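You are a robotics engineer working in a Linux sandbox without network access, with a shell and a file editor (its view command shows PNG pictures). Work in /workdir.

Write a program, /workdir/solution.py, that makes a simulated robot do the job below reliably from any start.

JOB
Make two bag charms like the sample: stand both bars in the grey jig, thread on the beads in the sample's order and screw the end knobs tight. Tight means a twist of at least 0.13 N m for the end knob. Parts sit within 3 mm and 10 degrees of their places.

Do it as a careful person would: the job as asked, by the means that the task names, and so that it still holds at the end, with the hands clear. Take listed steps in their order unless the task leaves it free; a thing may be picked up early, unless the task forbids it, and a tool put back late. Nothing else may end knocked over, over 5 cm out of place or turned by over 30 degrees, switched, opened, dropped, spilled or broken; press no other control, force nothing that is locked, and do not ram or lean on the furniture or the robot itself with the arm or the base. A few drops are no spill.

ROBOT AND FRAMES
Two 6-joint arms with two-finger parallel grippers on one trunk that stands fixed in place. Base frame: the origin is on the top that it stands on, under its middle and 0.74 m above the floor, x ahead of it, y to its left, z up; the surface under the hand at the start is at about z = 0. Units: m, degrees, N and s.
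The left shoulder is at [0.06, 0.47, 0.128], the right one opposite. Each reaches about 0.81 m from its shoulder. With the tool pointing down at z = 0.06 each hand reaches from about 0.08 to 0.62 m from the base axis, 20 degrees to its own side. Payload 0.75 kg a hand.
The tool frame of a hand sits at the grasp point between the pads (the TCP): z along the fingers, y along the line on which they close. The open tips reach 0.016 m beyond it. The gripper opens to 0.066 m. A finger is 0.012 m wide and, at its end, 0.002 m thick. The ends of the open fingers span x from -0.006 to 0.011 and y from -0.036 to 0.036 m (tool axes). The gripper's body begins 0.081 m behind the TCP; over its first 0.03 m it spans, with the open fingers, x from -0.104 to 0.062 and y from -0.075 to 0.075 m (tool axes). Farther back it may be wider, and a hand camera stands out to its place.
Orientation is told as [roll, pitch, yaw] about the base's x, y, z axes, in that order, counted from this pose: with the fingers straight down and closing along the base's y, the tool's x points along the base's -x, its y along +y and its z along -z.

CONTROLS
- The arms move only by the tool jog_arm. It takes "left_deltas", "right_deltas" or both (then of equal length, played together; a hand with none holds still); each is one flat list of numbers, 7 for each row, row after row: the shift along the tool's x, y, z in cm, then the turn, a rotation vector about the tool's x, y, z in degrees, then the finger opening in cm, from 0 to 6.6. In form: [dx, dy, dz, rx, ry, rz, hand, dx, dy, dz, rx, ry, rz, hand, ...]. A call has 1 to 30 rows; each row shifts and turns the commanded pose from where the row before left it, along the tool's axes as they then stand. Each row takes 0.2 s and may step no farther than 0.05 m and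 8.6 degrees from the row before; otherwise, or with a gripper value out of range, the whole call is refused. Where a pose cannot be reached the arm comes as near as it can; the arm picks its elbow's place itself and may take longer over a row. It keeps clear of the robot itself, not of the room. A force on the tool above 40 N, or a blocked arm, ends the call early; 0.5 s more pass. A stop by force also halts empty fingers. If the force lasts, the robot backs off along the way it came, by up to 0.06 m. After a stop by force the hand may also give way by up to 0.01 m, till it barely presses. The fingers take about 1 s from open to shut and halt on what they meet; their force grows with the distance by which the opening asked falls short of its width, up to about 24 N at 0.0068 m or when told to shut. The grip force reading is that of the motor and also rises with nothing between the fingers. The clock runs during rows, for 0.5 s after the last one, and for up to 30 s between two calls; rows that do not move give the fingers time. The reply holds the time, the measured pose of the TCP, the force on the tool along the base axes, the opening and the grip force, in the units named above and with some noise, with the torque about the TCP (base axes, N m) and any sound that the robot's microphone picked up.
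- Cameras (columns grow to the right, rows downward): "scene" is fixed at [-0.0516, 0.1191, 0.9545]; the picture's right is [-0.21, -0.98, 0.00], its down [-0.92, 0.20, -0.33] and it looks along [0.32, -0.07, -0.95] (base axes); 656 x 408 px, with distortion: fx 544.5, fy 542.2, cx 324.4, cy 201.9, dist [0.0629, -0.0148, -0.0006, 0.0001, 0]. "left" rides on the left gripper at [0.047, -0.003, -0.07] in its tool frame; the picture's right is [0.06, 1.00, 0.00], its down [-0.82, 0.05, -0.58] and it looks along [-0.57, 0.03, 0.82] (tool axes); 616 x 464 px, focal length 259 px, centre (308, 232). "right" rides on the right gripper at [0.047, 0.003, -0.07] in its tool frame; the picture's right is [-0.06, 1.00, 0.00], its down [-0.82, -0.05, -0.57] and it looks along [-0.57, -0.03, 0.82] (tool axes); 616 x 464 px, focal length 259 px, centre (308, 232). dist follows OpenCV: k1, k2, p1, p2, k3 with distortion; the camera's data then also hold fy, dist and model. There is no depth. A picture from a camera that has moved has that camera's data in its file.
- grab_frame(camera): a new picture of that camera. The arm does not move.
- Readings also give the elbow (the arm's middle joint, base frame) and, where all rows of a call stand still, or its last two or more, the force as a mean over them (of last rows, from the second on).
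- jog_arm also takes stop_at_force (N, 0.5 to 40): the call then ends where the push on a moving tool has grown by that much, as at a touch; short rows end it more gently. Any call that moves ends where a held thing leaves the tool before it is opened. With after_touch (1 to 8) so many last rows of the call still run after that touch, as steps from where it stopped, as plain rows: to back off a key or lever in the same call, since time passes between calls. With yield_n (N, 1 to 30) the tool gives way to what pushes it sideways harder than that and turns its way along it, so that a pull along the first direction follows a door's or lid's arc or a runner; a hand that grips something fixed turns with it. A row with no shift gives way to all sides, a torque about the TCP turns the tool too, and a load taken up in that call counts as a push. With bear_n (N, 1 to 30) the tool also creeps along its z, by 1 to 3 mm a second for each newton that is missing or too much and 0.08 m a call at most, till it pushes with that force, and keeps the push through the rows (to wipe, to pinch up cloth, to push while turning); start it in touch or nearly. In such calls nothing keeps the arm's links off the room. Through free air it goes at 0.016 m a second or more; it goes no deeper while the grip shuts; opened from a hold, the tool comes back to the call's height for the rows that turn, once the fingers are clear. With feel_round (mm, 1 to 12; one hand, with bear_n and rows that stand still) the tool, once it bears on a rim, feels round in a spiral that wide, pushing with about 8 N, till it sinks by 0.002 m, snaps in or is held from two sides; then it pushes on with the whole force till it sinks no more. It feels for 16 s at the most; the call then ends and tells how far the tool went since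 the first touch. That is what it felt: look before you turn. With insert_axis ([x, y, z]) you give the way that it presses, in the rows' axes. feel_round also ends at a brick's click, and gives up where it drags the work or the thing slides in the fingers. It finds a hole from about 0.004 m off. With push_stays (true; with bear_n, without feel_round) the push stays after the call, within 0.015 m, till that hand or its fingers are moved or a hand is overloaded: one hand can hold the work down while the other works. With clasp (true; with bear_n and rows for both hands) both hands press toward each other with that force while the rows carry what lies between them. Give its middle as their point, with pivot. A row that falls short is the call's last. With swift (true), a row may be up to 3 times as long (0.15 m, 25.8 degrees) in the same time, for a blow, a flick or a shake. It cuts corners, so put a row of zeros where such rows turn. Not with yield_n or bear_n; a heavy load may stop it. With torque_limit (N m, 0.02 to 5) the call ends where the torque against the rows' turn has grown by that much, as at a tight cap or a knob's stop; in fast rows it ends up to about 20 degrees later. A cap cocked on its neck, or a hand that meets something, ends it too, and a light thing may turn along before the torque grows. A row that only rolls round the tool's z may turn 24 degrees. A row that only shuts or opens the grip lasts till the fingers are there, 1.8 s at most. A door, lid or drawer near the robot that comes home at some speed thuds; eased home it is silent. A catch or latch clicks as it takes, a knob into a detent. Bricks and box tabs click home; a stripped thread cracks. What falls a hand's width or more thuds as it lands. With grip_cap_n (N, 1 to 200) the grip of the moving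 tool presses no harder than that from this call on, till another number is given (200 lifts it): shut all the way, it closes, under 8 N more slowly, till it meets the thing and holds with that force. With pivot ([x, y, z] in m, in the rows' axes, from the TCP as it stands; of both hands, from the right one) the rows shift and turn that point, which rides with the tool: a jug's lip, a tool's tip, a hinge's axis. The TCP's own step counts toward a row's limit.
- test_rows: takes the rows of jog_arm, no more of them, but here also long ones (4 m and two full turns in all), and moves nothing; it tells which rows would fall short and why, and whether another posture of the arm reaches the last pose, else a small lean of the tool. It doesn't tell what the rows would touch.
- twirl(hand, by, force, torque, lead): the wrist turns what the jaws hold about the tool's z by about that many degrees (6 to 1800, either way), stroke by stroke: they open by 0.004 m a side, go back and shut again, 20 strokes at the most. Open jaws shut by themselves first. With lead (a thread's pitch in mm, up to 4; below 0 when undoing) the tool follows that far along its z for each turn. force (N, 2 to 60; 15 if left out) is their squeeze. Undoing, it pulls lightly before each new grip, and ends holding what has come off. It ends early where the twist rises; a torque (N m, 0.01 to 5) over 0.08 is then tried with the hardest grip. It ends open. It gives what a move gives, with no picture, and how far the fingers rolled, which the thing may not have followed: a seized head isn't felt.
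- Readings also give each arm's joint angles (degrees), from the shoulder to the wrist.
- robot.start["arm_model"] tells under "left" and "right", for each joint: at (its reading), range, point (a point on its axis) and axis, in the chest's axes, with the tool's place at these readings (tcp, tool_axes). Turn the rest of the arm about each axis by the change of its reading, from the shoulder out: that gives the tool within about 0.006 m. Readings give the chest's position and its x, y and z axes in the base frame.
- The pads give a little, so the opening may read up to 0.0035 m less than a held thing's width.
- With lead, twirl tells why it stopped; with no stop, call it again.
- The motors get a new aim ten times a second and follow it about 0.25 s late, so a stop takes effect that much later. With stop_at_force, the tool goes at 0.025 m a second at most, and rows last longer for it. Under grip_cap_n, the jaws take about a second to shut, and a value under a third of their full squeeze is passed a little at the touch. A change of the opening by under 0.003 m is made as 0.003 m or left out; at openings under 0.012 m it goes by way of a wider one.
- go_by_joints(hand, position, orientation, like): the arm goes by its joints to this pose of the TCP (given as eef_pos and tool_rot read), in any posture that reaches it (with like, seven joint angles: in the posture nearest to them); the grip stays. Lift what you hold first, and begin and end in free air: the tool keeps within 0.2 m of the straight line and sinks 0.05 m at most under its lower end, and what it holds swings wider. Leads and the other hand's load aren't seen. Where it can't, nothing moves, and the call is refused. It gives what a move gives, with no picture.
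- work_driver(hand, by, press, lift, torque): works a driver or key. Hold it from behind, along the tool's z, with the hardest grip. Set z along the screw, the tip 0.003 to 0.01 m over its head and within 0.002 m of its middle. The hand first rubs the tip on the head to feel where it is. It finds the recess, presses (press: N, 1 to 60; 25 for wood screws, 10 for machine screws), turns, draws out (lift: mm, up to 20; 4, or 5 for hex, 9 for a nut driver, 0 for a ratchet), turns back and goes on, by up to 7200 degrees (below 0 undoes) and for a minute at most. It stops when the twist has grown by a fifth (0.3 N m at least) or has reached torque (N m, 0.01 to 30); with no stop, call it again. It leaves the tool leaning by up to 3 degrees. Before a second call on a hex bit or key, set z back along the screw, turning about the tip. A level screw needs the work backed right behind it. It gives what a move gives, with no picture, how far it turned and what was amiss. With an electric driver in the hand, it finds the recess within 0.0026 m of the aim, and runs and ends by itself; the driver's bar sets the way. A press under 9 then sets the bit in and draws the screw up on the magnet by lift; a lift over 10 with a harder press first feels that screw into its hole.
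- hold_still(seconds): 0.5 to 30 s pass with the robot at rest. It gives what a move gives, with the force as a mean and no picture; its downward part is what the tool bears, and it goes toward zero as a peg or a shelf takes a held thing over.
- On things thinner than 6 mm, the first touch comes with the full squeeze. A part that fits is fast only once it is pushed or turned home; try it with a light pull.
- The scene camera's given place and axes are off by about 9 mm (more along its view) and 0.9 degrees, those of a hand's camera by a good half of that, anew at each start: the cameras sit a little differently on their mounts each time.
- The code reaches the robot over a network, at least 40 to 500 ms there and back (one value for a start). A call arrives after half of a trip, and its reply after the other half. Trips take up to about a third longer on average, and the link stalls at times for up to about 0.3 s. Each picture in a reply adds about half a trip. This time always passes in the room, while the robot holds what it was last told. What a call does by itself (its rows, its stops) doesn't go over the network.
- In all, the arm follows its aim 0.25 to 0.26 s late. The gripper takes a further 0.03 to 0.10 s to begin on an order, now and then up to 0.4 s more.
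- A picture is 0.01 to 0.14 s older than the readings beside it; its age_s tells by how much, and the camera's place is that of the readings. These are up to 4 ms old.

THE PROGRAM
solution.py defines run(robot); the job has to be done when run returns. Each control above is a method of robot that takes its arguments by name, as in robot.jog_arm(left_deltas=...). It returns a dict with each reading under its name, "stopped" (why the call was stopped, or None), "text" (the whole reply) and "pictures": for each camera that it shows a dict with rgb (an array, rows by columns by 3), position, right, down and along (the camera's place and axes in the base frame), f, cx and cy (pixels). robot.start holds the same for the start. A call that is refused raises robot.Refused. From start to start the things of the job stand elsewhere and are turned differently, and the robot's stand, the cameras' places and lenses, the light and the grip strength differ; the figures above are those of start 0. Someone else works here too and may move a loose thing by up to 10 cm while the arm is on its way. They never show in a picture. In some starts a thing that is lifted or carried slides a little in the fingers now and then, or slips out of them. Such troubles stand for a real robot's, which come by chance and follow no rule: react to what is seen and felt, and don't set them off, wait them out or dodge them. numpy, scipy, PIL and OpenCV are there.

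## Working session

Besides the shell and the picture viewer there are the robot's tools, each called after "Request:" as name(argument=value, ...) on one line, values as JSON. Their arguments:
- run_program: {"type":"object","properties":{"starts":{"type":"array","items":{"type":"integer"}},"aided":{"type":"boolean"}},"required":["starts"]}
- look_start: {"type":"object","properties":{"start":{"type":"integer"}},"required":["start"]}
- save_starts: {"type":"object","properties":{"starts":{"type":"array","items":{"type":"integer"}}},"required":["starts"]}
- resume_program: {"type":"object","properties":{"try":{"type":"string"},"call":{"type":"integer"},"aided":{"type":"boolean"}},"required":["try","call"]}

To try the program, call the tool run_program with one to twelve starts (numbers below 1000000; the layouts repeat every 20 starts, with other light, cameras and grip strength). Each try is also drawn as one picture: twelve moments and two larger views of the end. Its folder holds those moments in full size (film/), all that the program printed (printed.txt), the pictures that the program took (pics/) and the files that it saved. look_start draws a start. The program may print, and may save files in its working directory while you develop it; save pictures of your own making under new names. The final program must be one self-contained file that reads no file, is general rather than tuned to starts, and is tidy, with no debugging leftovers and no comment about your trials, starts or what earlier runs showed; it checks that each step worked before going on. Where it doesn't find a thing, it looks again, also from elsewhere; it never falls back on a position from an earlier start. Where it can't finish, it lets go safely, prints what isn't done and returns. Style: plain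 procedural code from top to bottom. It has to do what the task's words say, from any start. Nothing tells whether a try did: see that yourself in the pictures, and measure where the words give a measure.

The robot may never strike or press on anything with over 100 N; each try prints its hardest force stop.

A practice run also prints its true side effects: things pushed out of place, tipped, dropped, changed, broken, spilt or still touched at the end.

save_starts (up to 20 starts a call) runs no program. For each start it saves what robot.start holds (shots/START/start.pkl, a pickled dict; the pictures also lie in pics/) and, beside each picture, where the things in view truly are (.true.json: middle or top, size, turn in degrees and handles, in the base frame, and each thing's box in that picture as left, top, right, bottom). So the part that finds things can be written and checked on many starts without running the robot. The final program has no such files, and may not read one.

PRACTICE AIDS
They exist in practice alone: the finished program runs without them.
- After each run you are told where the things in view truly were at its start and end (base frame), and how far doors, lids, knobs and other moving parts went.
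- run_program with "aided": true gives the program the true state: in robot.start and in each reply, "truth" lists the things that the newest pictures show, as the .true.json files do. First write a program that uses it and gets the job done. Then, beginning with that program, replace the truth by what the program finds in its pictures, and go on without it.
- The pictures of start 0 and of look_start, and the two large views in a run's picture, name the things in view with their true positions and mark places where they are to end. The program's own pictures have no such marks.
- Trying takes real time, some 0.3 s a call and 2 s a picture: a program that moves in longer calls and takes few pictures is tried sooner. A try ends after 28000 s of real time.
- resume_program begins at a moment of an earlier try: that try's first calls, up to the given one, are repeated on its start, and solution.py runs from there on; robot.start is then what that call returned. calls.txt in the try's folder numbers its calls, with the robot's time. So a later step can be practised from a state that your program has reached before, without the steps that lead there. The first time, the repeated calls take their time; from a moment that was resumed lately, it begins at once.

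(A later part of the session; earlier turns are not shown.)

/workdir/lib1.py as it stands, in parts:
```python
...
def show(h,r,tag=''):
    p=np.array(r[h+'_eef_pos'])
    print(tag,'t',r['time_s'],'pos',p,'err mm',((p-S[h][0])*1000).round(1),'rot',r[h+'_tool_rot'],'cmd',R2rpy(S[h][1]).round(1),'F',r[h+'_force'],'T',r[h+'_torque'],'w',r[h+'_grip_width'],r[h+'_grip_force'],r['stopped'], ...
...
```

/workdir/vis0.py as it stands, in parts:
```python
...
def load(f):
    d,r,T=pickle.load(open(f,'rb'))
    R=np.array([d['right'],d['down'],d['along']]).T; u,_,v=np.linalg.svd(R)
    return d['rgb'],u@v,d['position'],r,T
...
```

```bash
mkdir -p /workdir/src; cd /workdir; cat > src/a_base.py <<'E'
"""Make two bag charms like the sample.

The right hand stands the bars in the jig and screws on the knobs; the left hand threads the beads.
Both arms are first calibrated by looking at the jig, and every thing is measured with the hand's
own camera just before it is taken or put in place. Poses are 4 x 4 matrices, in metres and radians.
"""
from types import SimpleNamespace

import cv2
import numpy as np
from scipy.optimize import least_squares
from scipy.spatial.transform import Rotation

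MM = 0.001
DEG = np.pi / 180
UP = np.array([0.0, 0.0, 1.0])
TOOL_DOWN = np.diag([-1.0, 1.0, -1.0])
JOINTS = [0, 1, 3, 4, 5, 6]
OPEN = 66 * MM
FINGERTIP = 16 * MM

JIG_SIZE = np.array([140, 60, 24]) * MM
SLOT_SIZE = np.array([14.9, 4.8]) * MM
SLOT_PLACES = (-35 * MM, 35 * MM)


# ---------------------------------------------------------------- geometry

def pose(position=(0, 0, 0), axes=None):
    result = np.eye(4)
    result[:3, 3] = position
    if axes is not None:
        result[:3, :3] = axes
    return result


def rotation(vector):
    return cv2.Rodrigues(np.asarray(vector, float))[0]


def rotation_vector(axes):
    return Rotation.from_matrix(axes).as_rotvec()


def nudge(six):
    """The pose of a small shift (first three numbers) and turn (last three)."""
    return pose(six[:3], rotation(six[3:]))


def difference(start, end):
    """The shift and turn that lead from one pose to another, in the axes of the first."""
    step = inverse(start) @ end
    return np.r_[step[:3, 3], rotation_vector(step[:3, :3])]


def inverse(frame):
    return pose(-frame[:3, :3].T @ frame[:3, 3], frame[:3, :3].T)


def apply(frame, points):
    return np.asarray(points) @ frame[:3, :3].T + frame[:3, 3]


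def shifted(frame, shift):
    return pose(frame[:3, 3] + shift, frame[:3, :3])


def unit(vectors):
    return vectors / np.maximum(np.linalg.norm(vectors, axis=-1, keepdims=True), 1e-12)


def flat_pose(x, y, yaw, z=0.0):
    return pose([x, y, z], rotation(UP * yaw))


def heading(vector):
    return np.arctan2(vector[1], vector[0])


def wrap(angle):
    return (angle + np.pi) % (2 * np.pi) - np.pi


def tool_axes(yaw, lean=0.0):
    """Tool axes with the camera looking towards yaw and the fingers leaning that way by lean."""
    return rotation(UP * yaw) @ rotation([0, -lean, 0]) @ TOOL_DOWN


def true_axes(columns):
    u, _, v = np.linalg.svd(np.array(columns, float).T)
    return u @ v


# ---------------------------------------------------------------- arm model

def read_pose(reply, name):
    turn = Rotation.from_euler("xyz", reply[name + "_tool_rot"], degrees=True)
    return pose(reply[name + "_eef_pos"], turn.as_matrix() @ TOOL_DOWN)


def told_camera(picture):
    return pose(picture["position"], true_axes([picture[key] for key in ("right", "down", "along")]))


def make_arm(start, name):
    model = start["arm_model"][name]
    chest = np.array(start["chest position"])
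    arm = SimpleNamespace(name=name, side=1 if name == "left" else -1)
    arm.zero = np.radians(model["at"])[JOINTS]
    arm.limits = np.radians(model["range"])[JOINTS]
    arm.points = np.array(model["point"])[JOINTS] + chest
    arm.axes = unit(np.array(model["axis"])[JOINTS])
    arm.home = pose(model["tcp"] + chest, true_axes(model["tool_axes"]))
    arm.told_mount = inverse(read_pose(start, name)) @ told_camera(start["pictures"][name])
    arm.mount = arm.told_mount
    arm.offsets = np.zeros(6)
    arm.base = np.eye(4)
    arm.lead = np.zeros(6)
    arm.grip = OPEN
    take_readings(arm, start)
    return arm


def forward(arm, joints):
    """The tool's pose and its Jacobian at these joint angles, by the robot's own model."""
    frame = np.eye(4)
    axes, points = [], []
    for axis, point, angle in zip(arm.axes, arm.points, joints - arm.zero):
        axes.append(frame[:3, :3] @ axis)
        points.append(apply(frame, point))
        turn = rotation(axis * angle)
        frame = frame @ pose(point - turn @ point, turn)
    tool = frame @ arm.home
    return tool, np.vstack([np.cross(axes, tool[:3, 3] - np.array(points)).T, np.transpose(axes)])


def solve_joints(arm, goal, joints):
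    """Joint angles near the given ones at which the robot's own model reaches the goal, or None."""
    for _ in range(30):
        tool, jacobian = forward(arm, joints)
        miss = np.r_[goal[:3, 3] - tool[:3, 3], rotation_vector(goal[:3, :3] @ tool[:3, :3].T)]
        if np.abs(miss).max() < 1e-5:
            return joints
        step = np.linalg.solve(jacobian.T @ jacobian + 1e-6 * np.eye(6), jacobian.T @ miss)
        joints = joints + step * min(1.0, 0.4 / np.abs(step).max())
    return None


def take_readings(arm, reply):
    coarse = np.radians(reply[arm.name + "_joint angles"])[JOINTS]
    fine = solve_joints(arm, read_pose(reply, arm.name), coarse)
    arm.joints = coarse if fine is None else fine
    arm.width = reply[arm.name + "_grip_width"]
    arm.force = np.array(reply.get(arm.name + "_mean force", reply[arm.name + "_force"]))


def tool_pose(arm, joints=None):
    """Where the tool truly is, by the calibration."""
    return arm.base @ forward(arm, (arm.joints if joints is None else joints) + arm.offsets)[0]


def joints_for(arm, goal):
    """The joint readings at which the tool truly has this pose, or None if it is out of easy reach."""
    wrist = apply(goal, [0, 0, -0.2]) - arm.points[1]
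    if not 0.12 < np.linalg.norm(wrist) < 0.597:
        return None
    swing = -arm.side * heading(wrist)
    roll = -arm.side * wrap(heading(goal[:3, 1]) - np.pi / 2 - heading(wrist)) * -1
    guess = np.array([swing, 15 * DEG, 80 * DEG, 0, 75 * DEG, roll * arm.roll_sign])
    joints = solve_joints(arm, inverse(arm.base) @ goal, guess)
    return joints
E
cat > src/c_vision.py <<'E'


# ---------------------------------------------------------------- measuring in pictures

def make_view(arm, picture):
    view = SimpleNamespace(arm=arm, focal=picture["f"], grip=arm.width)
    view.centre = np.array([picture["cx"], picture["cy"]]) - 0.5
    view.rgb = np.asarray(picture["rgb"], np.float32)
    view.smooth = cv2.GaussianBlur(view.rgb, (0, 0), 0.7)
    joints = solve_joints(arm, told_camera(picture) @ inverse(arm.told_mount), arm.joints)
    view.joints = arm.joints if joints is None else joints
    place_view(view)
    return view


def place_view(view):
    view.tool = tool_pose(view.arm, view.joints)
    view.camera = view.tool @ view.arm.mount


def project(view, points):
    seen = apply(inverse(view.camera), points)
    return seen[..., :2] / np.maximum(seen[..., 2:], 1e-3) * view.focal + view.centre


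def sight_lines(view, pixels):
    flat = (np.asarray(pixels, float) - view.centre) / view.focal
    return unit(np.concatenate([flat, np.ones(flat.shape[:-1] + (1,))], -1)) @ view.camera[:3, :3].T


def on_level(view, pixels, height):
    """The points at this height that the pixels show."""
    lines = sight_lines(view, pixels)
    return view.camera[:3, 3] + lines * (height - view.camera[2, 3]) / np.minimum(lines[..., 2:], -1e-3)


def sample(image, pixels):
    pixels = np.asarray(pixels, np.float32)
    rows = pixels.reshape(-1, pixels.shape[-2], 2)
    values = cv2.remap(image, rows, None, cv2.INTER_LINEAR, borderMode=cv2.BORDER_REPLICATE)
    return values.reshape(pixels.shape[:-1] + image.shape[2:])


def in_picture(view, pixels, margin=0):
    size = np.array(view.rgb.shape[1::-1]) - 1
    return np.all((pixels >= margin) & (pixels <= size - margin), axis=-1)


def find_edges(image, pixels, normals, reach, least, share):
    """Going along each normal, the offset of the first edge with at least this share of the strongest."""
    steps = np.arange(-reach - 1, reach + 1.1, 0.5)
    lines = pixels[:, None] + normals[:, None] * steps[:, None]
    along = normals[:, None, ::-1] * [-1, 1]
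    profile = np.mean([sample(image, lines + along * k) for k in (-1, 0, 1)], axis=0)
    change = profile[:, 2:] - profile[:, :-2]
    slope = np.linalg.norm(change, axis=2) if image.ndim == 3 else -change
    inner = slope[:, 1:-1]
    peak = (inner >= slope[:, :-2]) & (inner > slope[:, 2:])
    peak &= inner > np.maximum(share * inner.max(axis=1, keepdims=True), least)
    rows, at = np.arange(len(pixels)), peak.argmax(axis=1) + 1
    before, top, after = slope[rows, at - 1], slope[rows, at], slope[rows, at + 1]
    fraction = (before - after) / np.minimum(before - 2 * top + after, -1e-6)
    return steps[at + 1] + 0.25 * np.clip(fraction, -1, 1), peak.any(axis=1)


def fit_outline(view, image, outline, guess, spread, reaches, least=4.0, share=0.3, usable=None):
    """Move a thing from its guessed pose until its outline lies on the edges in the image.

    outline(eye) gives points of the outline and directions that lead out of it, both in the thing's
    own frame, for an eye at that place. spread tells how far the guess may be off, along and about
    the thing's own axes.
    """
    frame = guess
    prior = np.diag(1 / np.square(spread))
    for reach in reaches:
        points, outward = outline(apply(inverse(frame), view.camera[:3, 3]))
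        pixels = project(view, apply(frame, points))
        normals = edge_normals(view, frame, points, outward)
        shown = in_picture(view, pixels, reach + 2)
        if usable is not None:
            shown &= sample(usable, pixels) > 0.99
        offsets, found = find_edges(image, pixels, normals, reach, least, share)
        found &= shown
        edges = pixels + normals * offsets[:, None]
        for _ in range(4):
            misses = np.sum((edges - project(view, apply(frame, points))) * normals, axis=1)
            weights = found / (1 + np.square(misses / max(0.4, reach / 5))) ** 2 / max(0.5, reach / 3) ** 2
            slopes = outline_slopes(view, frame, points, normals)
            knowledge = slopes.T @ (slopes * weights[:, None])
            pull = slopes.T @ (weights * misses) + prior @ difference(frame, guess)
            frame = frame @ nudge(np.linalg.solve(knowledge + prior, pull))
    good = found & (np.abs(misses) < 0.7)
    return SimpleNamespace(pose=frame, knowledge=knowledge, good=good, shown=shown,
                           score=good.sum() / max(shown.sum(), 1), pixels=pixels, edges=edges)


def edge_normals(view, frame, points, outward):
    """The picture's normals to an outline whose outward directions stand square to the sight lines."""
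    seen = inverse(view.camera) @ frame
    return unit((outward @ seen[:3, :3].T)[:, :2])


def outline_slopes(view, frame, points, normals):
    """How far each point moves along its normal in the picture when the thing is nudged."""
    seen = inverse(view.camera) @ frame
    at = apply(seen, points)
    gradient = np.c_[normals, -np.sum(normals * at[:, :2], axis=1) / at[:, 2]] * view.focal / at[:, 2:]
    gradient = gradient @ seen[:3, :3]
    return np.c_[gradient, np.cross(points, gradient)]


def straight_edge(eye, start, end, inside, step):
    """Outline points along a straight edge of a face; inside is any point of that face."""
    start, end = np.asarray(start, float), np.asarray(end, float)
    count = max(2, int(np.linalg.norm(end - start) / step))
    points = start + np.outer((np.arange(count) + 1) / (count + 1), end - start)
    outward = unit(np.cross(end - start, start - eye))
    outward *= np.sign(outward @ (start - inside))
    return points, np.tile(outward, (count, 1))


def rectangle(eye, middle, size, step, hole=False):
    corners = [middle + np.array([x * size[0], y * size[1], 0]) / 2
               for x, y in ((1, 1), (-1, 1), (-1, -1), (1, -1))]
    points, outward = joined(straight_edge(eye, corners[k - 1], corners[k], middle, step) for k in range(4))
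    return points, -outward if hole else outward


def joined(outlines):
    return tuple(np.vstack(part) for part in zip(*outlines))


# ---------------------------------------------------------------- the jig

def jig_outline(eye):
    """The jig's frame lies in the middle of its top, with x along the slots."""
    slots = [rectangle(eye, np.array([x, 0, 0]), SLOT_SIZE, 2.4 * MM, hole=True) for x in SLOT_PLACES]
    return joined([rectangle(eye, np.zeros(3), JIG_SIZE, 3.5 * MM)] + slots)


def slot_candidates(view):
    grey = view.smooth.mean(axis=2)
    around = cv2.morphologyEx(grey, cv2.MORPH_CLOSE, np.ones((19, 19), np.uint8))
    dark = ((grey < 0.7 * around) & (around > 45)).astype(np.uint8)
    count, labels, stats, middles = cv2.connectedComponentsWithStats(dark)
    found = []
    for k in range(1, count):
        if 12 < stats[k, cv2.CC_STAT_AREA] < 900:
            points = on_level(view, np.argwhere(labels == k)[:, ::-1], JIG_SIZE[2])[:, :2]
            variances, axes = np.linalg.eigh(np.cov(points.T))
            across, along = np.sqrt(12 * np.maximum(variances, 0))
            if 2.5 * MM < across < 9 * MM and 9 * MM < along < 22 * MM and along > 1.7 * across:
                found.append((middles[k], axes[:, 1]))
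    return found


def find_jig(view, spread):
    """Find the jig anywhere in the picture by its two slots."""
    slots = slot_candidates(view)
    best = None
    for k, (first, first_axis) in enumerate(slots):
        for second, second_axis in slots[:k]:
            ends = on_level(view, [first, second], JIG_SIZE[2])
            along = unit(ends[1] - ends[0])
            scale = 2 * SLOT_PLACES[1] / np.linalg.norm(ends[1] - ends[0])
            if not 0.8 < scale < 1.25 or min(abs(along[:2] @ first_axis), abs(along[:2] @ second_axis)) < 0.94:
                continue
            eye = view.camera[:3, 3]
            guess = pose(eye + (ends.mean(axis=0) - eye) * scale, rotation(UP * heading(along)))
            for roll in (0, -1.5 * spread[3], 1.5 * spread[3]):
                fit = fit_outline(view, view.smooth, jig_outline, guess @ nudge([0, 0, 0, roll, 0, 0]),
                                  spread, (8, 5, 3, 2, 2), share=0.2)
                if best is None or fit.good.sum() > best.good.sum():
                    best = fit
    return best if best is not None and best.score > 0.7 and best.good.sum() > 80 else None
E
cat > t4.py <<'E'
import pickle,glob,time,sys
exec(open('src/a_base.py').read()+open('src/c_vision.py').read())
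np.set_printoptions(suppress=True,precision=2,linewidth=200)
def loadrun(run,no):
    st=pickle.load(open(f'shots/{no}/start.pkl','rb')); arms={h:make_arm(st,h) for h in('left','right')}; V=[]
    for f in sorted(glob.glob(run+'/*.pkl')):
        d,r,T=pickle.load(open(f,'rb')); h='left' if 'left' in f else 'right'; take_readings(arms[h],r)
        v=make_view(arms[h],d); v.f=f; V.append(v)
    return arms,V
if __name__=='__main__':
  for run,no in (('runs/006_start17',17),('runs/006_start6',6)):
    arms,V=loadrun(run,no); out=[]; t=time.time()
    for v in V:
        fit=find_jig(v,np.array([0.03,0.03,0.02,4*DEG,4*DEG,0.1]))
        print(v.f[-14:-4], 'none' if fit is None else '%.2f/%d'%(fit.score,fit.good.sum()),end='; ')
        if fit is not None: out.append((v.arm.name,v.joints,inverse(v.camera)@fit.pose,fit.knowledge,fit.score,v.f))
    print(time.time()-t,len(V))
    pickle.dump(out,open(run+'/fit2.pk','wb'))
E
python3 t4.py
```

```text
17/left_00 0.97/141; 17/left_01 0.99/145; 17/left_02 0.99/144; 17/left_03 0.80/117; 17/left_04 0.95/138; 17/left_05 0.86/126; 17/left_06 0.92/134; 17/left_07 0.82/120; 17/left_08 1.00/146; 17/left_09 0.95/139; 17/left_10 0.99/145; 17/left_11 0.87/127; /left_11_0 0.88/128; /left_11_1 0.86/125; /left_11_2 0.85/124; /left_11_3 0.86/126; /left_11_4 0.88/129; /left_11_5 0.87/127; 17/left_12 0.75/109; 17/left_13 0.96/140; 17/left_14 0.95/138; 17/left_15 0.86/126; 17/left_16 0.82/119; 17/left_17 0.99/145; 17/left_18 0.93/136; 17/left_19 0.99/145; 17/left_20 0.95/138; 17/left_21 0.91/130; 17/left_22 0.86/125; 17/left_23 0.86/126; /left_23_0 0.78/114; /left_23_1 0.78/114; /left_23_2 0.81/118; /left_23_3 0.85/124; /left_23_4 0.82/119; /left_23_5 0.79/116; 17/left_24 0.97/124; 17/left_25 0.91/132; 17/left_26 0.97/142; 17/left_27 0.95/138;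 17/left_28 0.94/133; 17/left_29 0.98/143; 17/left_30 0.96/134; 17/left_31 0.98/143; 17/left_32 0.97/142; 17/left_33 none; 17/left_34 0.92/134; 17/left_35 0.91/125; /left_35_0 0.92/131; /left_35_1 0.93/129; /left_35_2 0.92/128; /left_35_3 0.92/128; /left_35_4 0.92/132; /left_35_5 0.91/132; 7/right_00 0.79/116; 7/right_01 0.99/145; 7/right_02 0.95/138; 7/right_03 0.99/145; 7/right_04 0.83/115; 7/right_05 1.00/124; 7/right_06 0.80/100; 7/right_07 0.95/125; 7/right_08 0.80/117; 7/right_09 0.89/130; 7/right_10 0.91/116; 7/right_11 0.86/117; right_11_0 0.88/120; right_11_1 0.82/112; right_11_2 0.85/117; right_11_3 0.86/117; right_11_4 0.86/118; right_11_5 0.85/116; 7/right_12 0.91/107; 7/right_13 0.91/133; 7/right_14 0.97/141; 7/right_15 0.77/113; 7/right_16 0.89/110; 7/right_17 0.92/134; 7/right_18 0.93/136; 7/right_19 0.95/138; 7/right_20 0.76/105; 7/right_21 0.90/130; 7/right_22 none; 7/right_23 0.99/140; right_23_0 0.99/140; right_23_1 0.99/143; right_23_2 0.99/144; right_23_3 0.96/140; right_23_4 0.99/143; right_23_5 0.98/138; 7/right_24 0.98/143; 7/right_25 0.94/131; 7/right_26 0.84/123; 7/right_27 0.97/142; 7/right_28 0.90/124; 7/right_29 0.99/138; 7/right_30 0.86/108; 7/right_31 0.87/109; 7/right_32 0.91/107; 7/right_33 0.87/124; 7/right_34 0.79/116; 7/right_35 0.89/116; right_35_0 0.83/108; right_35_1 0.85/112; right_35_2 0.90/117; right_35_3 0.86/112; right_35_4 0.88/114; right_35_5 0.88/115; 6.412982702255249 108
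t6/left_00 0.86/115; t6/left_01 0.94/137; t6/left_02 0.92/121; t6/left_03 0.86/125; t6/left_04 0.85/124; t6/left_05 0.91/126; t6/left_06 0.88/129; t6/left_07 0.90/131; t6/left_08 0.92/113; t6/left_09 0.95/121; t6/left_10 0.99/144; t6/left_11 0.99/144; /left_11_0 0.98/143; /left_11_1 0.97/142; /left_11_2 0.97/141; /left_11_3 0.99/145; /left_11_4 0.97/141; /left_11_5 0.98/143; t6/left_12 0.79/115; t6/left_13 none; t6/left_14 0.98/143; t6/left_15 0.90/120; t6/left_16 0.95/139; t6/left_17 0.94/137; t6/left_18 0.90/132; t6/left_19 0.88/128; t6/left_20 0.98/143; t6/left_21 0.97/141; t6/left_22 0.99/144; t6/left_23 0.91/133; /left_23_0 0.90/131; /left_23_1 0.94/137; /left_23_2 0.93/136; /left_23_3 0.92/134; /left_23_5 0.95/139; t6/left_24 0.91/133; t6/left_25 0.99/134; t6/left_26 0.91/133; t6/left_27 0.88/129; t6/left_28 0.86/107; t6/left_29 0.89/130; t6/left_30 0.98/121; t6/left_31 1.00/145; t6/left_32 0.92/134; t6/left_33 0.96/140; t6/left_34 0.97/135; t6/left_35 none; /left_35_0 none; /left_35_1 none; /left_35_2 none; /left_35_3 none; /left_35_5 none; 6/right_00 0.81/116; 6/right_01 0.88/128; 6/right_02 0.97/142; 6/right_03 0.93/136; 6/right_04 0.76/84; 6/right_05 0.76/90; 6/right_06 0.92/98; 6/right_07 0.82/106; 6/right_08 none; 6/right_09 0.86/125; 6/right_10 0.84/108; 6/right_11 0.89/116; right_11_0 0.82/106; right_11_1 0.87/112; right_11_2 0.88/114; right_11_3 0.86/112; right_11_4 0.91/117; right_11_5 0.89/115; 6/right_12 0.83/114; 6/right_13 0.78/100; 6/right_14 0.97/140; 6/right_15 0.75/104; 6/right_16 0.99/145; 6/right_17 0.96/140; 6/right_18 0.84/122; 6/right_19 0.84/122; 6/right_20 0.76/108; 6/right_21 0.85/105; 6/right_22 0.99/144; 6/right_23 0.93/124; right_23_0 0.92/122; right_23_1 0.93/124; right_23_2 0.90/120; right_23_3 0.96/128; right_23_4 0.90/121; right_23_5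 0.91/122; 6/right_24 0.81/113; 6/right_25 0.99/144; 6/right_26 0.98/128; 6/right_27 0.99/144; 6/right_28 none; 6/right_29 0.86/126; 6/right_30 0.87/110; 6/right_31 0.91/127; 6/right_32 0.93/136; 6/right_33 0.90/131; 6/right_34 0.98/143; 6/right_35 0.95/138; right_35_0 0.94/137; right_35_1 0.95/138; right_35_2 0.95/139; right_35_3 0.96/140; right_35_4 0.96/140; right_35_5 0.96/140; 5.632091045379639 106
```

```bash
cd /workdir; ls; cat src/a_base.py
```

```text
crop.py
exp1.py
exp2.py
exp3.py
exp4.py
exp5.py
exp6.py
lib0.py
lib1.py
mk.py
mont.py
pics
plot.py
pnp0.py
runs
shots
solution.py
src
start0
t1.py
t2.py
t3.py
t4.py
v
vis0.py
"""Make two bag charms like the sample.

The right hand stands the bars in the jig and screws on the knobs; the left hand threads the beads.
Both arms are first calibrated by looking at the jig, and every thing is measured with the hand's
own camera just before it is taken or put in place. Poses are 4 x 4 matrices, in metres and radians.
"""
from types import SimpleNamespace

import cv2
import numpy as np
from scipy.optimize import least_squares
from scipy.spatial.transform import Rotation

MM = 0.001
DEG = np.pi / 180
UP = np.array([0.0, 0.0, 1.0])
TOOL_DOWN = np.diag([-1.0, 1.0, -1.0])
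JOINTS = [0, 1, 3, 4, 5, 6]
OPEN = 66 * MM
FINGERTIP = 16 * MM

JIG_SIZE = np.array([140, 60, 24]) * MM
SLOT_SIZE = np.array([14.9, 4.8]) * MM
SLOT_PLACES = (-35 * MM, 35 * MM)


# ---------------------------------------------------------------- geometry

def pose(position=(0, 0, 0), axes=None):
    result = np.eye(4)
    result[:3, 3] = position
    if axes is not None:
        result[:3, :3] = axes
    return result


def rotation(vector):
    return cv2.Rodrigues(np.asarray(vector, float))[0]


def rotation_vector(axes):
    return Rotation.from_matrix(axes).as_rotvec()


def nudge(six):
    """The pose of a small shift (first three numbers) and turn (last three)."""
    return pose(six[:3], rotation(six[3:]))


def difference(start, end):
    """The shift and turn that lead from one pose to another, in the axes of the first."""
    step = inverse(start) @ end
    return np.r_[step[:3, 3], rotation_vector(step[:3, :3])]


def inverse(frame):
    return pose(-frame[:3, :3].T @ frame[:3, 3], frame[:3, :3].T)


def apply(frame, points):
    return np.asarray(points) @ frame[:3, :3].T + frame[:3, 3]


def shifted(frame, shift):
    return pose(frame[:3, 3] + shift, frame[:3, :3])


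def unit(vectors):
    return vectors / np.maximum(np.linalg.norm(vectors, axis=-1, keepdims=True), 1e-12)


def flat_pose(x, y, yaw, z=0.0):
    return pose([x, y, z], rotation(UP * yaw))


def heading(vector):
    return np.arctan2(vector[1], vector[0])


def wrap(angle):
    return (angle + np.pi) % (2 * np.pi) - np.pi


def tool_axes(yaw, lean=0.0):
    """Tool axes with the camera looking towards yaw and the fingers leaning that way by lean."""
    return rotation(UP * yaw) @ rotation([0, -lean, 0]) @ TOOL_DOWN


def true_axes(columns):
    u, _, v = np.linalg.svd(np.array(columns, float).T)
    return u @ v


# ---------------------------------------------------------------- arm model

def read_pose(reply, name):
    turn = Rotation.from_euler("xyz", reply[name + "_tool_rot"], degrees=True)
    return pose(reply[name + "_eef_pos"], turn.as_matrix() @ TOOL_DOWN)


def told_camera(picture):
    return pose(picture["position"], true_axes([picture[key] for key in ("right", "down", "along")]))


def make_arm(start, name):
    model = start["arm_model"][name]
    chest = np.array(start["chest position"])
    arm = SimpleNamespace(name=name, side=1 if name == "left" else -1)
    arm.zero = np.radians(model["at"])[JOINTS]
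    arm.limits = np.radians(model["range"])[JOINTS]
    arm.points = np.array(model["point"])[JOINTS] + chest
    arm.axes = unit(np.array(model["axis"])[JOINTS])
    arm.home = pose(model["tcp"] + chest, true_axes(model["tool_axes"]))
    arm.told_mount = inverse(read_pose(start, name)) @ told_camera(start["pictures"][name])
    arm.mount = arm.told_mount
    arm.offsets = np.zeros(6)
    arm.base = np.eye(4)
    arm.lead = np.zeros(6)
    arm.grip = OPEN
    take_readings(arm, start)
    return arm


def forward(arm, joints):
    """The tool's pose and its Jacobian at these joint angles, by the robot's own model."""
    frame = np.eye(4)
    axes, points = [], []
    for axis, point, angle in zip(arm.axes, arm.points, joints - arm.zero):
        axes.append(frame[:3, :3] @ axis)
        points.append(apply(frame, point))
        turn = rotation(axis * angle)
        frame = frame @ pose(point - turn @ point, turn)
    tool = frame @ arm.home
    return tool, np.vstack([np.cross(axes, tool[:3, 3] - np.array(points)).T, np.transpose(axes)])


def solve_joints(arm, goal, joints):
    """Joint angles near the given ones at which the robot's own model reaches the goal, or None."""
    for _ in range(30):
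        tool, jacobian = forward(arm, joints)
        miss = np.r_[goal[:3, 3] - tool[:3, 3], rotation_vector(goal[:3, :3] @ tool[:3, :3].T)]
        if np.abs(miss).max() < 1e-5:
            return joints
        step = np.linalg.solve(jacobian.T @ jacobian + 1e-6 * np.eye(6), jacobian.T @ miss)
        joints = joints + step * min(1.0, 0.4 / np.abs(step).max())
    return None


def take_readings(arm, reply):
    coarse = np.radians(reply[arm.name + "_joint angles"])[JOINTS]
    fine = solve_joints(arm, read_pose(reply, arm.name), coarse)
    arm.joints = coarse if fine is None else fine
    arm.width = reply[arm.name + "_grip_width"]
    arm.force = np.array(reply.get(arm.name + "_mean force", reply[arm.name + "_force"]))


def tool_pose(arm, joints=None):
    """Where the tool truly is, by the calibration."""
    return arm.base @ forward(arm, (arm.joints if joints is None else joints) + arm.offsets)[0]


def joints_for(arm, goal):
    """The joint readings at which the tool truly has this pose, or None if it is out of easy reach."""
    wrist = apply(goal, [0, 0, -0.2]) - arm.points[1]
    if not 0.12 < np.linalg.norm(wrist) < 0.597:
        return None
    swing = -arm.side * heading(wrist)
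    roll = -arm.side * wrap(heading(goal[:3, 1]) - np.pi / 2 - heading(wrist)) * -1
    guess = np.array([swing, 15 * DEG, 80 * DEG, 0, 75 * DEG, roll * arm.roll_sign])
    joints = solve_joints(arm, inverse(arm.base) @ goal, guess)
    return joints
```

```bash
cd /workdir; cat src/c_vision.py; cat lib1.py; cat t4.py
```

```text
# ---------------------------------------------------------------- measuring in pictures

def make_view(arm, picture):
    view = SimpleNamespace(arm=arm, focal=picture["f"], grip=arm.width)
    view.centre = np.array([picture["cx"], picture["cy"]]) - 0.5
    view.rgb = np.asarray(picture["rgb"], np.float32)
    view.smooth = cv2.GaussianBlur(view.rgb, (0, 0), 0.7)
    joints = solve_joints(arm, told_camera(picture) @ inverse(arm.told_mount), arm.joints)
    view.joints = arm.joints if joints is None else joints
    place_view(view)
    return view


def place_view(view):
    view.tool = tool_pose(view.arm, view.joints)
    view.camera = view.tool @ view.arm.mount


def project(view, points):
    seen = apply(inverse(view.camera), points)
    return seen[..., :2] / np.maximum(seen[..., 2:], 1e-3) * view.focal + view.centre


def sight_lines(view, pixels):
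    flat = (np.asarray(pixels, float) - view.centre) / view.focal
    return unit(np.concatenate([flat, np.ones(flat.shape[:-1] + (1,))], -1)) @ view.camera[:3, :3].T


def on_level(view, pixels, height):
    """The points at this height that the pixels show."""
    lines = sight_lines(view, pixels)
    return view.camera[:3, 3] + lines * (height - view.camera[2, 3]) / np.minimum(lines[..., 2:], -1e-3)


def sample(image, pixels):
    pixels = np.asarray(pixels, np.float32)
    rows = pixels.reshape(-1, pixels.shape[-2], 2)
    values = cv2.remap(image, rows, None, cv2.INTER_LINEAR, borderMode=cv2.BORDER_REPLICATE)
    return values.reshape(pixels.shape[:-1] + image.shape[2:])


def in_picture(view, pixels, margin=0):
    size = np.array(view.rgb.shape[1::-1]) - 1
    return np.all((pixels >= margin) & (pixels <= size - margin), axis=-1)


def find_edges(image, pixels, normals, reach, least, share):
    """Going along each normal, the offset of the first edge with at least this share of the strongest."""
    steps = np.arange(-reach - 1, reach + 1.1, 0.5)
    lines = pixels[:, None] + normals[:, None] * steps[:, None]
    along = normals[:, None, ::-1] * [-1, 1]
    profile = np.mean([sample(image, lines + along * k) for k in (-1, 0, 1)], axis=0)
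    change = profile[:, 2:] - profile[:, :-2]
    slope = np.linalg.norm(change, axis=2) if image.ndim == 3 else -change
    inner = slope[:, 1:-1]
    peak = (inner >= slope[:, :-2]) & (inner > slope[:, 2:])
    peak &= inner > np.maximum(share * inner.max(axis=1, keepdims=True), least)
    rows, at = np.arange(len(pixels)), peak.argmax(axis=1) + 1
    before, top, after = slope[rows, at - 1], slope[rows, at], slope[rows, at + 1]
    fraction = (before - after) / np.minimum(before - 2 * top + after, -1e-6)
    return steps[at + 1] + 0.25 * np.clip(fraction, -1, 1), peak.any(axis=1)


def fit_outline(view, image, outline, guess, spread, reaches, least=4.0, share=0.3, usable=None):
    """Move a thing from its guessed pose until its outline lies on the edges in the image.

    outline(eye) gives points of the outline and directions that lead out of it, both in the thing's
    own frame, for an eye at that place. spread tells how far the guess may be off, along and about
    the thing's own axes.
    """
    frame = guess
    prior = np.diag(1 / np.square(spread))
    for reach in reaches:
        points, outward = outline(apply(inverse(frame), view.camera[:3, 3]))
        pixels = project(view, apply(frame, points))
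        normals = edge_normals(view, frame, points, outward)
        shown = in_picture(view, pixels, reach + 2)
        if usable is not None:
            shown &= sample(usable, pixels) > 0.99
        offsets, found = find_edges(image, pixels, normals, reach, least, share)
        found &= shown
        edges = pixels + normals * offsets[:, None]
        for _ in range(4):
            misses = np.sum((edges - project(view, apply(frame, points))) * normals, axis=1)
            weights = found / (1 + np.square(misses / max(0.4, reach / 5))) ** 2 / max(0.5, reach / 3) ** 2
            slopes = outline_slopes(view, frame, points, normals)
            knowledge = slopes.T @ (slopes * weights[:, None])
            pull = slopes.T @ (weights * misses) + prior @ difference(frame, guess)
            frame = frame @ nudge(np.linalg.solve(knowledge + prior, pull))
    good = found & (np.abs(misses) < 0.7)
    return SimpleNamespace(pose=frame, knowledge=knowledge, good=good, shown=shown,
                           score=good.sum() / max(shown.sum(), 1), pixels=pixels, edges=edges)


def edge_normals(view, frame, points, outward):
    """The picture's normals to an outline whose outward directions stand square to the sight lines."""
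    seen = inverse(view.camera) @ frame
    return unit((outward @ seen[:3, :3].T)[:, :2])


def outline_slopes(view, frame, points, normals):
    """How far each point moves along its normal in the picture when the thing is nudged."""
    seen = inverse(view.camera) @ frame
    at = apply(seen, points)
    gradient = np.c_[normals, -np.sum(normals * at[:, :2], axis=1) / at[:, 2]] * view.focal / at[:, 2:]
    gradient = gradient @ seen[:3, :3]
    return np.c_[gradient, np.cross(points, gradient)]


def straight_edge(eye, start, end, inside, step):
    """Outline points along a straight edge of a face; inside is any point of that face."""
    start, end = np.asarray(start, float), np.asarray(end, float)
    count = max(2, int(np.linalg.norm(end - start) / step))
    points = start + np.outer((np.arange(count) + 1) / (count + 1), end - start)
    outward = unit(np.cross(end - start, start - eye))
    outward *= np.sign(outward @ (start - inside))
    return points, np.tile(outward, (count, 1))


def rectangle(eye, middle, size, step, hole=False):
    corners = [middle + np.array([x * size[0], y * size[1], 0]) / 2
               for x, y in ((1, 1), (-1, 1), (-1, -1), (1, -1))]
    points, outward = joined(straight_edge(eye, corners[k - 1], corners[k], middle, step) for k in range(4))
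    return points, -outward if hole else outward


def joined(outlines):
    return tuple(np.vstack(part) for part in zip(*outlines))


# ---------------------------------------------------------------- the jig

def jig_outline(eye):
    """The jig's frame lies in the middle of its top, with x along the slots."""
    slots = [rectangle(eye, np.array([x, 0, 0]), SLOT_SIZE, 2.4 * MM, hole=True) for x in SLOT_PLACES]
    return joined([rectangle(eye, np.zeros(3), JIG_SIZE, 3.5 * MM)] + slots)


def slot_candidates(view):
    grey = view.smooth.mean(axis=2)
    around = cv2.morphologyEx(grey, cv2.MORPH_CLOSE, np.ones((19, 19), np.uint8))
    dark = ((grey < 0.7 * around) & (around > 45)).astype(np.uint8)
    count, labels, stats, middles = cv2.connectedComponentsWithStats(dark)
    found = []
    for k in range(1, count):
        if 12 < stats[k, cv2.CC_STAT_AREA] < 900:
            points = on_level(view, np.argwhere(labels == k)[:, ::-1], JIG_SIZE[2])[:, :2]
            variances, axes = np.linalg.eigh(np.cov(points.T))
            across, along = np.sqrt(12 * np.maximum(variances, 0))
            if 2.5 * MM < across < 9 * MM and 9 * MM < along < 22 * MM and along > 1.7 * across:
                found.append((middles[k], axes[:, 1]))
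    return found


def find_jig(view, spread):
    """Find the jig anywhere in the picture by its two slots."""
    slots = slot_candidates(view)
    best = None
    for k, (first, first_axis) in enumerate(slots):
        for second, second_axis in slots[:k]:
            ends = on_level(view, [first, second], JIG_SIZE[2])
            along = unit(ends[1] - ends[0])
            scale = 2 * SLOT_PLACES[1] / np.linalg.norm(ends[1] - ends[0])
            if not 0.8 < scale < 1.25 or min(abs(along[:2] @ first_axis), abs(along[:2] @ second_axis)) < 0.94:
                continue
            eye = view.camera[:3, 3]
            guess = pose(eye + (ends.mean(axis=0) - eye) * scale, rotation(UP * heading(along)))
            for roll in (0, -1.5 * spread[3], 1.5 * spread[3]):
                fit = fit_outline(view, view.smooth, jig_outline, guess @ nudge([0, 0, 0, roll, 0, 0]),
                                  spread, (8, 5, 3, 2, 2), share=0.2)
                if best is None or fit.good.sum() > best.good.sum():
                    best = fit
    return best if best is not None and best.score > 0.7 and best.good.sum() > 80 else None
import numpy as np, time, pickle, cv2
from scipy.spatial.transform import Rotation as Rot
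R0=np.diag([-1.,1.,-1.])
J6=[0,1,3,4,5,6]
def rpy2R(r): return Rot.from_euler('xyz',r,degrees=True).as_matrix()@R0
def R2rpy(R): return Rot.from_matrix(R@R0).as_euler('xyz',degrees=True)
def rv2R(v): return cv2.Rodrigues(np.asarray(v,float))[0]
def R2rv(R): return Rot.from_matrix(R).as_rotvec()
class Kin:
    def __init__(s,start,h):
        m=start['arm_model'][h]
        s.at=np.radians(m['at'])[J6]; s.rng=np.radians(m['range'])[J6]
        s.pt=np.array(m['point'])[J6]+start['chest position']; s.ax=np.array(m['axis'])[J6]; s.ax/=np.linalg.norm(s.ax,axis=1)[:,None]
        s.tcp=np.array(m['tcp'])+start['chest position']; u,_,v=np.linalg.svd(np.array(m['tool_axes']).T); s.R=u@v
    def fk(s,q):
        R=np.eye(3); t=np.zeros(3); A=[];P=[]
        for i in range(6):
            A.append(R@s.ax[i]); P.append(R@s.pt[i]+t)
            Ri=rv2R(s.ax[i]*(q[i]-s.at[i])); t=t+R@(s.pt[i]-Ri@s.pt[i]); R=R@Ri
        p=R@s.tcp+t; A=np.array(A);P=np.array(P)
        return p,R@s.R,np.vstack([np.cross(A,p-P).T,A.T])
    def ik(s,p,R,q):
        q=np.array(q,float)
        for i in range(40):
            p0,Ra,J=s.fk(q); e=np.r_[p-p0,R2rv(R@Ra.T)]
            if np.abs(e).max()<1e-6: return q
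            d=np.linalg.solve(J.T@J+1e-6*np.eye(6),J.T@e); q+=d*min(1,0.4/np.abs(d).max())
        return None
S={}; LOG=[]
def init(robot):
    S['r']=robot.start
    for h in ('left','right'):
        S[h]=[np.array(robot.start[h+'_eef_pos']),rpy2R(robot.start[h+'_tool_rot']),robot.start[h+'_grip_width']*100]
        S['k'+h]=Kin(robot.start,h)
def qread(h): return np.radians(S['r'][h+'_joint angles'])[J6]
def rows_to(h,p,R,g=None,step=0.03,ang=7.,hold=0):
    p0,Ra,g0=S[h]
    if g is None: g=g0
    p=np.array(p,float)
    rv=Rot.from_matrix(Ra.T@R).as_rotvec()
    n=int(max(1,np.ceil(np.linalg.norm(p-p0)/step),np.ceil(np.degrees(np.linalg.norm(rv))/ang)))
    rows=[]
    Rc=Ra
    for i in range(n):
        d=Rc.T@(p-p0)/n
        rows.append(list(d*100)+list(np.degrees(rv)/n)+[g])
        Rc=Rc@Rot.from_rotvec(rv/n).as_matrix()
    rows+=[[0]*6+[g]]*hold
    S[h]=[p,R,g]
    return rows
def play(robot,h,rows,**kw):
    for i in range(0,len(rows),30):
        r=robot.jog_arm(**{h+'_deltas':[float(x) for row in rows[i:i+30] for x in row]},**kw)
    S['r']=r
    LOG.append((h,S[h][0].copy(),S[h][1].copy(),{k:v for k,v in r.items() if k not in('pictures','truth')}))
    return r
def move(robot,h,p,R,g=None,step=0.03,hold=0,ang=7.,**kw):
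    return play(robot,h,rows_to(h,p,R,g,step,ang,hold),**kw)
def show(h,r,tag=''):
    p=np.array(r[h+'_eef_pos'])
    print(tag,'t',r['time_s'],'pos',p,'err mm',((p-S[h][0])*1000).round(1),'rot',r[h+'_tool_rot'],'cmd',R2rpy(S[h][1]).round(1),'F',r[h+'_force'],'T',r[h+'_torque'],'w',r[h+'_grip_width'],r[h+'_grip_force'],r['stopped'],'q',r[h+'_joint angles'])
def find(r,name): return [t for t in r['truth'] if t['name']==name]
def snap(robot,cam,name):
    r=robot.grab_frame(camera=cam)
    p=r['pictures'][cam]
    d={k:np.array(p[k]) for k in p.keys()}
    pickle.dump((d,{k:v for k,v in S['r'].items() if k not in('pictures',)},r.get('truth')),open(name+'.pkl','wb'))
    cv2.imwrite(name+'.png',d['rgb'][:,:,::-1])
    return d
def qfine(K,r,h):
    q=np.radians(r[h+'_joint angles'])[J6]; p=np.array(r[h+'_eef_pos']); R=rpy2R(r[h+'_tool_rot'])
    p0,Ra,J=K.fk(q); e=np.r_[p-p0,R2rv(R@Ra.T)]
    W=np.r_[[1e4]*3,[573]*3]
    A=np.vstack([J*W[:,None],np.eye(6)*573]); return q+np.linalg.lstsq(A,np.r_[e*W,np.zeros(6)],rcond=None)[0]
import pickle,glob,time,sys
exec(open('src/a_base.py').read()+open('src/c_vision.py').read())
np.set_printoptions(suppress=True,precision=2,linewidth=200)
def loadrun(run,no):
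    st=pickle.load(open(f'shots/{no}/start.pkl','rb')); arms={h:make_arm(st,h) for h in('left','right')}; V=[]
    for f in sorted(glob.glob(run+'/*.pkl')):
        d,r,T=pickle.load(open(f,'rb')); h='left' if 'left' in f else 'right'; take_readings(arms[h],r)
        v=make_view(arms[h],d); v.f=f; V.append(v)
    return arms,V
if __name__=='__main__':
  for run,no in (('runs/006_start17',17),('runs/006_start6',6)):
    arms,V=loadrun(run,no); out=[]; t=time.time()
    for v in V:
        fit=find_jig(v,np.array([0.03,0.03,0.02,4*DEG,4*DEG,0.1]))
        print(v.f[-14:-4], 'none' if fit is None else '%.2f/%d'%(fit.score,fit.good.sum()),end='; ')
        if fit is not None: out.append((v.arm.name,v.joints,inverse(v.camera)@fit.pose,fit.knowledge,fit.score,v.f))
    print(time.time()-t,len(V))
    pickle.dump(out,open(run+'/fit2.pk','wb'))
```

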